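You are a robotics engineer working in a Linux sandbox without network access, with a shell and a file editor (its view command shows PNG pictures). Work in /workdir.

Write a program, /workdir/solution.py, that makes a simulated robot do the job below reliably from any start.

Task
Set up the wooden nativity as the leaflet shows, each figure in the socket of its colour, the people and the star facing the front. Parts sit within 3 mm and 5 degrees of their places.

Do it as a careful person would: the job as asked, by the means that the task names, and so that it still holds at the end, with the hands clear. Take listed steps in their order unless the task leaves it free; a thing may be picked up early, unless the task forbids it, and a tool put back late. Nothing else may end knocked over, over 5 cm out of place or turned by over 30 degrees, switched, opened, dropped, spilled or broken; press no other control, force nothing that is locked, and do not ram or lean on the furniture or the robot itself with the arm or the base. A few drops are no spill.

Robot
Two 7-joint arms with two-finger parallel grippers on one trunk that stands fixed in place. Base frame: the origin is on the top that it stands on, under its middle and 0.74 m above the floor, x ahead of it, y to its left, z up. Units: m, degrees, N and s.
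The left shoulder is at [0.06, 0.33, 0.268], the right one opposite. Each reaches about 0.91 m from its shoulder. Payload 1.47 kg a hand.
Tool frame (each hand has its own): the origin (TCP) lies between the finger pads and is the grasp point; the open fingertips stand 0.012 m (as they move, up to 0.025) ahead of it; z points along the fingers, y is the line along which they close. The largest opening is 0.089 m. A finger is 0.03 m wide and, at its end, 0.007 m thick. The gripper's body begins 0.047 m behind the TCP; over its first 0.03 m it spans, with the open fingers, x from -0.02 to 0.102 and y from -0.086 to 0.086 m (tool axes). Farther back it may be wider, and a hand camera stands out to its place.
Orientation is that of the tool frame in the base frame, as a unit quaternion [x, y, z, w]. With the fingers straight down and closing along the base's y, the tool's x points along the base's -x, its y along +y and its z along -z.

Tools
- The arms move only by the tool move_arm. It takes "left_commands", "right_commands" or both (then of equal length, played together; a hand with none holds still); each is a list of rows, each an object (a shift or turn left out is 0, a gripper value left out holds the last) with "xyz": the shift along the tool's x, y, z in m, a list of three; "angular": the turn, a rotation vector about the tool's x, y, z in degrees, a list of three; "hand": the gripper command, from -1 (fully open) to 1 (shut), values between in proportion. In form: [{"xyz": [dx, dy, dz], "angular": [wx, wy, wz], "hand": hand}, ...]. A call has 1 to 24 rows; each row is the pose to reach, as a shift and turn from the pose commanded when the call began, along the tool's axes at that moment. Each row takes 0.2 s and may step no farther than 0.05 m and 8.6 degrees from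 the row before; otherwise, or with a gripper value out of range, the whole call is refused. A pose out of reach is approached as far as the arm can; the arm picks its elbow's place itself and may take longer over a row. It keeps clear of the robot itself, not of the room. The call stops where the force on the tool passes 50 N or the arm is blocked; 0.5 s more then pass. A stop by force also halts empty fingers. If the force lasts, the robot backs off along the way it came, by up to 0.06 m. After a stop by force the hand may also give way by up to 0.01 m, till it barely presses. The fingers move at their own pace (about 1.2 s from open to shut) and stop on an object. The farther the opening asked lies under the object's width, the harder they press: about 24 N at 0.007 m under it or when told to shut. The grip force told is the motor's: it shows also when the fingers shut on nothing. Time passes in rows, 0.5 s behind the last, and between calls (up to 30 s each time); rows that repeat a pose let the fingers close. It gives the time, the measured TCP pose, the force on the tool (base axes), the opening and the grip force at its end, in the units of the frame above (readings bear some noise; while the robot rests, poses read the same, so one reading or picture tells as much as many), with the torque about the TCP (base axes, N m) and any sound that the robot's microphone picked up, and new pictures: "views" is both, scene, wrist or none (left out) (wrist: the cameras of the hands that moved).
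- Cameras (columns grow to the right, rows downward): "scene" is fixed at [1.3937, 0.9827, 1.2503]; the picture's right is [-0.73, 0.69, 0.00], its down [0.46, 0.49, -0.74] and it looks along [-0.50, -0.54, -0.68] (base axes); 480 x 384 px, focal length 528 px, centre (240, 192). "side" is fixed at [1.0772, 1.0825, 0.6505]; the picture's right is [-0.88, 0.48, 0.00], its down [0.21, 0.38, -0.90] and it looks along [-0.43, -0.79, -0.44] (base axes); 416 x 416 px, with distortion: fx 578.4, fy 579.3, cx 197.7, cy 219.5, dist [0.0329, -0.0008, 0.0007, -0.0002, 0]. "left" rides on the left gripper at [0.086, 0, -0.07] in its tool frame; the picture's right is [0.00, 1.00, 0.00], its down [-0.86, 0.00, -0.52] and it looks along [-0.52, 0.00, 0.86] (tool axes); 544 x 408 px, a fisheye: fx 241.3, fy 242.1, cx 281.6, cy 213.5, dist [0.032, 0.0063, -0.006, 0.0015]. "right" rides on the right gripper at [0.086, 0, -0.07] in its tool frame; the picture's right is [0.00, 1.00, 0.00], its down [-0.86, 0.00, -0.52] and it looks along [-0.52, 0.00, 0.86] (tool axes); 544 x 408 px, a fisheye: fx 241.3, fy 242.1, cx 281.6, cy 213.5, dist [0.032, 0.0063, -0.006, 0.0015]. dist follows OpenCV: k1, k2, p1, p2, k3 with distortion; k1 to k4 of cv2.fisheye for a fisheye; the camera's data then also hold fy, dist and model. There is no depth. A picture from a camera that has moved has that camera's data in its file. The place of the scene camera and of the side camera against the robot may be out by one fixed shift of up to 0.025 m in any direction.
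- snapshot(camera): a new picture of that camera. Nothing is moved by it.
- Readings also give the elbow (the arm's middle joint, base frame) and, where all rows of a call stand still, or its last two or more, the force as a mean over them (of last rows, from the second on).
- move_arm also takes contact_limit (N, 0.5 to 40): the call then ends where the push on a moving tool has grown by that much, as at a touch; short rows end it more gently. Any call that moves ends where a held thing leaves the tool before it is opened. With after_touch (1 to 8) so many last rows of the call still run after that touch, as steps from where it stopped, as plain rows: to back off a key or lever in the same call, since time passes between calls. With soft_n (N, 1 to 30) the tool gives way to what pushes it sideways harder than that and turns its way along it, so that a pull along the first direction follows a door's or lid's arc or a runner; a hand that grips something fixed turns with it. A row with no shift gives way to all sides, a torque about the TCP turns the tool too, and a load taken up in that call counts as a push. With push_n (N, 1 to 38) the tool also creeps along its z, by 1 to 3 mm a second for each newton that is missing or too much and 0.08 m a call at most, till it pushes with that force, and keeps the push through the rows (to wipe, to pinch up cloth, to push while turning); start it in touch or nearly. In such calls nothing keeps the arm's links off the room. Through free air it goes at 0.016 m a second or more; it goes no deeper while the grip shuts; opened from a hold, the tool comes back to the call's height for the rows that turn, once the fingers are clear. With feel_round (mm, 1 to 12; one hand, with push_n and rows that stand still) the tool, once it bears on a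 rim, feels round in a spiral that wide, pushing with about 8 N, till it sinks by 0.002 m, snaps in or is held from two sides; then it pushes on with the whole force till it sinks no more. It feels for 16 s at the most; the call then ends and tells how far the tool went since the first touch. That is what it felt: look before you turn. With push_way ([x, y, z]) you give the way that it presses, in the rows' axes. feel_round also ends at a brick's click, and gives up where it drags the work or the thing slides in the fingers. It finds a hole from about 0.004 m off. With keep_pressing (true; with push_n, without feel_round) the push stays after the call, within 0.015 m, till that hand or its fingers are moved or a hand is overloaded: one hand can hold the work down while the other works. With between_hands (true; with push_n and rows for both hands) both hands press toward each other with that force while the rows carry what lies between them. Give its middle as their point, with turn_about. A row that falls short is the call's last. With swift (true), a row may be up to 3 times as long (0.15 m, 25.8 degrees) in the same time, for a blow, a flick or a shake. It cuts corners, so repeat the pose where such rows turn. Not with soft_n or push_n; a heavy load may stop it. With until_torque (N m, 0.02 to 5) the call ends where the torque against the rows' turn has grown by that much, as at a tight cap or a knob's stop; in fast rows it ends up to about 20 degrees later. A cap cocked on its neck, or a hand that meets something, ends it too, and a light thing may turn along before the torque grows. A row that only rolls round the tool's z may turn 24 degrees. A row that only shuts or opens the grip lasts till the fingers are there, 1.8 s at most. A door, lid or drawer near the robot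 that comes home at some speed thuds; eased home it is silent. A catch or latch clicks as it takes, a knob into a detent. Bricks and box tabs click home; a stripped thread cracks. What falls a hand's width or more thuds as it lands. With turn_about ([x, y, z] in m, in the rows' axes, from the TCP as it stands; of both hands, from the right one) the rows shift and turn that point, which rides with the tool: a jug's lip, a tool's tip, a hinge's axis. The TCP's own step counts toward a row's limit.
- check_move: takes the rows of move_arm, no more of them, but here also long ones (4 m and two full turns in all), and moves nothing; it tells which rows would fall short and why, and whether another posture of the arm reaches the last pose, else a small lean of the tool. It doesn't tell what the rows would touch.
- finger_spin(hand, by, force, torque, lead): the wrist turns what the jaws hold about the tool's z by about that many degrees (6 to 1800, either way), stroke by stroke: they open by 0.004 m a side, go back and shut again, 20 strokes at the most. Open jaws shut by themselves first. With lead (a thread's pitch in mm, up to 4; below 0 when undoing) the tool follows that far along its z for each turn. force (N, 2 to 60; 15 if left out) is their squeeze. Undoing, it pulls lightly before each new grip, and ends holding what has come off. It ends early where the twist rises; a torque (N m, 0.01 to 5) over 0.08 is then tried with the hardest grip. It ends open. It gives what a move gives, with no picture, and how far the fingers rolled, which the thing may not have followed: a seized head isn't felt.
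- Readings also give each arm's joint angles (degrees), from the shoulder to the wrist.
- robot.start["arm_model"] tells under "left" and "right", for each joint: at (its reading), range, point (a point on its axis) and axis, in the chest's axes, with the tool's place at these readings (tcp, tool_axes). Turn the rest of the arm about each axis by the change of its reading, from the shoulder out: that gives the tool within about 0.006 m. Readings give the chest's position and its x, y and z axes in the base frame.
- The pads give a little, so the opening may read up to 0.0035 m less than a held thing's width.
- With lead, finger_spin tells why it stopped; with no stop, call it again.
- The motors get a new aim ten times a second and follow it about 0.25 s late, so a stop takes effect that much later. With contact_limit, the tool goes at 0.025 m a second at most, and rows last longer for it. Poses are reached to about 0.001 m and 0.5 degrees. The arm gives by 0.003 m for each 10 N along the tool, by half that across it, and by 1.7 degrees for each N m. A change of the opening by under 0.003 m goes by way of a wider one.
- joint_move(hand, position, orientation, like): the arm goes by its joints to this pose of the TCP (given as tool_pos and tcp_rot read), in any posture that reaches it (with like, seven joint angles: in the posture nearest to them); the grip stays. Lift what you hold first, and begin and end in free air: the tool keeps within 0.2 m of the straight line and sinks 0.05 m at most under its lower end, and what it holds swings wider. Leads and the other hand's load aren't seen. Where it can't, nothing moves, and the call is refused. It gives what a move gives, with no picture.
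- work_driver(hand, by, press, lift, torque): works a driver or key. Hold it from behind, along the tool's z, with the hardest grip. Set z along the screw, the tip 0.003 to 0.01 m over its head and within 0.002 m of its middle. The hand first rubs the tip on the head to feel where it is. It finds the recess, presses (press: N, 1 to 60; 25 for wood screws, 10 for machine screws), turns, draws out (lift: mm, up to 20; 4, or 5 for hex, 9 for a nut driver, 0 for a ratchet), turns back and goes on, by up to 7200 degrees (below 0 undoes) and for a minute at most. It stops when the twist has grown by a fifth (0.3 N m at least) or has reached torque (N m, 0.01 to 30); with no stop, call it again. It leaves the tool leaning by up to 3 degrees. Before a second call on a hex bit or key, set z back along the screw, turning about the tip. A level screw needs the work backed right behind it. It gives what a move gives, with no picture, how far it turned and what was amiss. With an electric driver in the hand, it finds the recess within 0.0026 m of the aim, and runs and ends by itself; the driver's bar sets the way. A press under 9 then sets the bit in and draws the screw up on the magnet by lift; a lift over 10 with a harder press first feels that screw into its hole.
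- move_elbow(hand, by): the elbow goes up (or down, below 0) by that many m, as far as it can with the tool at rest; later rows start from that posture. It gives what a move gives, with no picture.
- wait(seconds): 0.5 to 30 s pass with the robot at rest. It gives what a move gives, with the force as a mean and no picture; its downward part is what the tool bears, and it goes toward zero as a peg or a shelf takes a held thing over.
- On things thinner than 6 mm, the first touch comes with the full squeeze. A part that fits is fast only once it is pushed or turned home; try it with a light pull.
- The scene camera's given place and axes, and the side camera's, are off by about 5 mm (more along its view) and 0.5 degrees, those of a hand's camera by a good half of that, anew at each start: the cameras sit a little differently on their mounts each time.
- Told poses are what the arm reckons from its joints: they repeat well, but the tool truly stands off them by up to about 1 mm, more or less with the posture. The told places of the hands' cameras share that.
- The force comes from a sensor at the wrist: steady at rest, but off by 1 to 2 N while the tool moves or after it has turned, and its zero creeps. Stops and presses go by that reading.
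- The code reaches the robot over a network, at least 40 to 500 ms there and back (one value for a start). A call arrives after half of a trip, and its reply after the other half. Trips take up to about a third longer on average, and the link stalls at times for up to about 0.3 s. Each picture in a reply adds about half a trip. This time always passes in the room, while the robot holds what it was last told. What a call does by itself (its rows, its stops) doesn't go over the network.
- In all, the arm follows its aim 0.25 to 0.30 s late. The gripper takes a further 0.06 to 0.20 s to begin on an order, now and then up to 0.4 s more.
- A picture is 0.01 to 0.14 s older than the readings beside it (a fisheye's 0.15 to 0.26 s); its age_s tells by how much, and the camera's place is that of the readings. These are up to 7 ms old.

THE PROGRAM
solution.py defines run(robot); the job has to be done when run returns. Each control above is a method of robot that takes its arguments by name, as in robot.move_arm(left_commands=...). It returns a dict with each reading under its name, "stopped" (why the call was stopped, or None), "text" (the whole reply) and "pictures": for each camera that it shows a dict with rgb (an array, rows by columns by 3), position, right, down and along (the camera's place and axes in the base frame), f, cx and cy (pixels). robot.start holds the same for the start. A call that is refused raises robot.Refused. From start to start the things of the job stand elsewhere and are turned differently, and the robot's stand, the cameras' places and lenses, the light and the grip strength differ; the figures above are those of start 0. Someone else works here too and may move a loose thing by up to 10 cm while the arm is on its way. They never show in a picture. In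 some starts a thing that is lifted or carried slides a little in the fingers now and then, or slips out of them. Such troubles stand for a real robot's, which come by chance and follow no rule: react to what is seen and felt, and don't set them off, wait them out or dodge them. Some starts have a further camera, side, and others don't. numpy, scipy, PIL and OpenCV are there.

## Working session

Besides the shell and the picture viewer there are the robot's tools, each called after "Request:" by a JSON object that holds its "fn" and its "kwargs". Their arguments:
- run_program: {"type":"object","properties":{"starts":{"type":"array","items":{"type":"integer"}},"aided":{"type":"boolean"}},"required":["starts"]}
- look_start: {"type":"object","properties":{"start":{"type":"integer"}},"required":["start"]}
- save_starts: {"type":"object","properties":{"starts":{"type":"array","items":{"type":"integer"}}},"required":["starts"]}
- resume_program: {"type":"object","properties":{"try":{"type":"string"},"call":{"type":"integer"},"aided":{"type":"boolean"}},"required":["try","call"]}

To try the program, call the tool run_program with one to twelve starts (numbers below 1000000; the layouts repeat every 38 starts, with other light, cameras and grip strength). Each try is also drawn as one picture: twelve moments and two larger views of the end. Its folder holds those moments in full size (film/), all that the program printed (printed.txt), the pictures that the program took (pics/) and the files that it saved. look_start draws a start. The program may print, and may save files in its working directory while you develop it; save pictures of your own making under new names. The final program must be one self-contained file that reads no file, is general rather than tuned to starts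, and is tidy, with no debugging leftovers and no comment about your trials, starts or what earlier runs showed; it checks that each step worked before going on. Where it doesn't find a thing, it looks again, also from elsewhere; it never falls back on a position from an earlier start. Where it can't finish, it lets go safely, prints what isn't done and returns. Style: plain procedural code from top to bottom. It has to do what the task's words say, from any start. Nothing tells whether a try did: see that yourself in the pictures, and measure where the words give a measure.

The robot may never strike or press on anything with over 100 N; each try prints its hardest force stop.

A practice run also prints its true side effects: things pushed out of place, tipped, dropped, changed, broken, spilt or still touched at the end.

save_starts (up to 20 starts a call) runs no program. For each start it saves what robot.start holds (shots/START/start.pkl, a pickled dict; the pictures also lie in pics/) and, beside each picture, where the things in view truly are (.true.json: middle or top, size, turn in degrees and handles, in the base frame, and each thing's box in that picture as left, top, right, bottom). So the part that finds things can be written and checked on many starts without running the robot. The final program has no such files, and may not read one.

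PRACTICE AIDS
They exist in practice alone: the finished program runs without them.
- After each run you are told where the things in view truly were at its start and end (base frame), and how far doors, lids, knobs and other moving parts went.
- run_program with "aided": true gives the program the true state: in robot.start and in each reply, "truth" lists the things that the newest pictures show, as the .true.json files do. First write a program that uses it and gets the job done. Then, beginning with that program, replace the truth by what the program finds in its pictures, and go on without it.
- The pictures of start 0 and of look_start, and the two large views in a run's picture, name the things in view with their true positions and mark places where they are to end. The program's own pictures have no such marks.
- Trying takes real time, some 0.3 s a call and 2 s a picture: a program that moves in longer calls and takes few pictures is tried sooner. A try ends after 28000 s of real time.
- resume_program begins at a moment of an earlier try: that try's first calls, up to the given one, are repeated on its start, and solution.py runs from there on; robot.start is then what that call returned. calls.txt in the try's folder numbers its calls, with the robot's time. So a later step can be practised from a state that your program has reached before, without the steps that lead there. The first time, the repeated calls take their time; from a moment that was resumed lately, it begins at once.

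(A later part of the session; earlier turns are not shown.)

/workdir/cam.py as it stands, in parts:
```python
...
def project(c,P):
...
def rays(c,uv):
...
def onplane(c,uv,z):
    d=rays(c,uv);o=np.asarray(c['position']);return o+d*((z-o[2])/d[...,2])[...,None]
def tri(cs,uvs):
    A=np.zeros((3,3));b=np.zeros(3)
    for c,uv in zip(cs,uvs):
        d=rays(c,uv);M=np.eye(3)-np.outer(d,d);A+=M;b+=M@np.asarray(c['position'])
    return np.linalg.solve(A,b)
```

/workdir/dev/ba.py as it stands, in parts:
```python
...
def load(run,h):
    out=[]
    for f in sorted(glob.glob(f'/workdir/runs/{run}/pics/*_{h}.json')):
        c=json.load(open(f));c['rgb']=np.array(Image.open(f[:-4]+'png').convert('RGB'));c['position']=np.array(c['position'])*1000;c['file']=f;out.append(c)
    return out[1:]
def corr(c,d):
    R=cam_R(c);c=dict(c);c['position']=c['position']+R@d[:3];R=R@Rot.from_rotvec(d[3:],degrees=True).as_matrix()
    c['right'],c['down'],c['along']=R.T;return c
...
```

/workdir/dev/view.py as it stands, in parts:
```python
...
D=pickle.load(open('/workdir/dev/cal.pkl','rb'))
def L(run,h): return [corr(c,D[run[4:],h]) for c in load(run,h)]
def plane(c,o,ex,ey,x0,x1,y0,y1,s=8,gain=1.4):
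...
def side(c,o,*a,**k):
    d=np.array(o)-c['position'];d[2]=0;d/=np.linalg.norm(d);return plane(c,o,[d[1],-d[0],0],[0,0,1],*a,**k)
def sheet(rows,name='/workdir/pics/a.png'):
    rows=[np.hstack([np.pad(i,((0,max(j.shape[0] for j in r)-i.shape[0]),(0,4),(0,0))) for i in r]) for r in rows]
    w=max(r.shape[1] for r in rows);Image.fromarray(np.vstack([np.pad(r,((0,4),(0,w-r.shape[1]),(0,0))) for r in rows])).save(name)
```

View /workdir/pics/a.png

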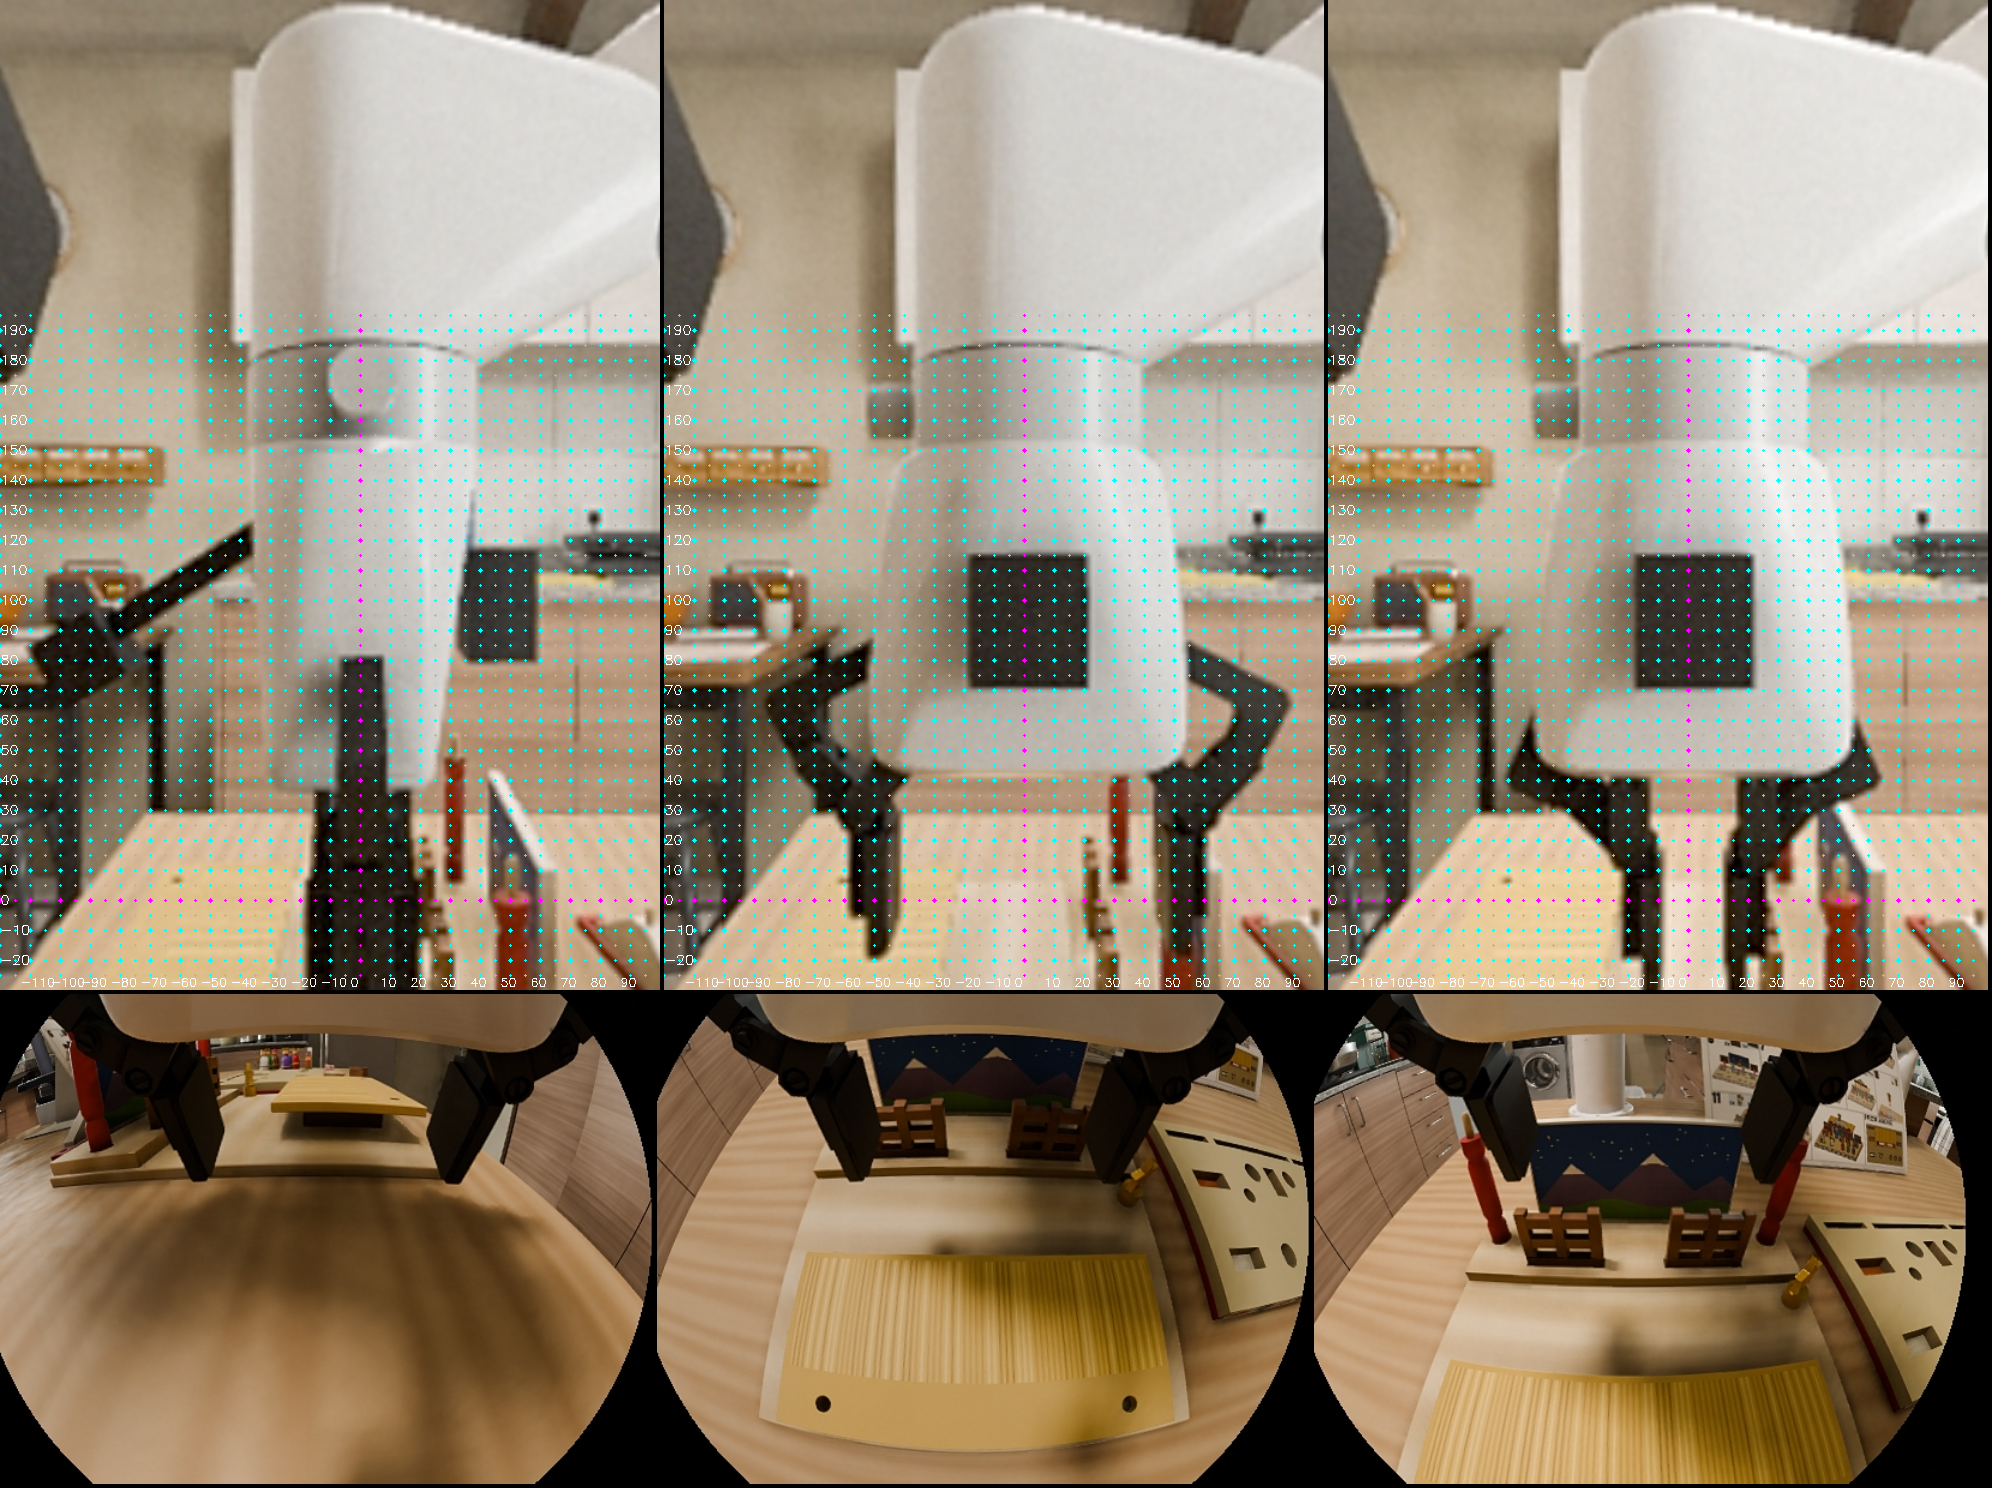

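```bash
cd /workdir
python3 - <<'E'
import sys;sys.path.insert(0,'dev')
from view import *
np.set_printoptions(precision=1,suppress=True,linewidth=200)
b=L('006_start0','right');a=L('003_start0','right');l=L('003_start0','left')
f=lambda x,y:[544-x/1.2,408-(y-994)/1.2]
print('riser',onplane(b[0],[f(303,1126),f(383,1128)],8))
c=L('005_start38','right')[10];g=lambda x,y:[544-(180+(x-1108)/5),408-(50+(y-1076)/5)]
print(onplane(c,[g(1135,1313),g(1337,1303)],8))
h=lambda x,y:[544-x/2,408-y/2]
B=onplane(l[0],[h(228,578),h(764,558)],0);print('leaflet',B,np.linalg.norm(B[0]-B[1]))
def back(i,px,py):
    y=(-80,10,100,200)[i];Ln=np.hypot(130,280);t=1.05-py*.22/Ln;return project(corr(l[1+i],-D['start0','left']),[275-130*t,y-100+px*.22,280*t])
d=pickle.load(open('shots/0/start.pkl','rb'))
n=np.cross(B[1]-B[0],[0,0,1]);e=(B[1]-B[0])/np.linalg.norm(B[1]-B[0])
for i,px,py,k in((0,42,130,0),(3,600,109,1)):
    r=rays(l[1+i],back(i,px,py));o=l[1+i]['position'];print(o+r*((B[k]-o)@e)/(r@e))
print(tri([l[1],l[2],l[0]],[back(0,640,150),back(1,1175-900,150),h(403,192)]),tri([l[2],l[3]],[back(1,1635-900,140),back(2,387,860-720)]))
m=L('005_start0','left')[9:]
r1=[plane(a[0],[540,-266,8],[0,1,0],[-1,0,0],-150,150,-150,150,2.5,1),plane(a[1],[453,-266,20],[0,1,0],[-1,0,0],-150,150,-60,60,4,1)]
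r2=[plane(b[2],[432.5,-267,8],[0,1,0],[0,0,1],-90,90,0,105,4),plane(b[1],[615,-266,34],[0,1,0],[-1,0,0],-105,105,-55,55,4,1)]
sheet([r1,r2])
E
```

```text
riser [[ 585.3 -317.5    8. ]
 [ 647.  -316.4    8. ]]
[[ 649.1 -218.4    8. ]
 [ 587.8 -220.8    8. ]]
leaflet [[ 279.5 -175.3    0. ]
 [ 253.4  252.1    0. ]] 428.1659845101018
[ 124.3 -184.7  263.2]
[ 97.3 242.6 262.6]
[131.3 -33.5 259.8] [122.5  82.8 259.5]
```

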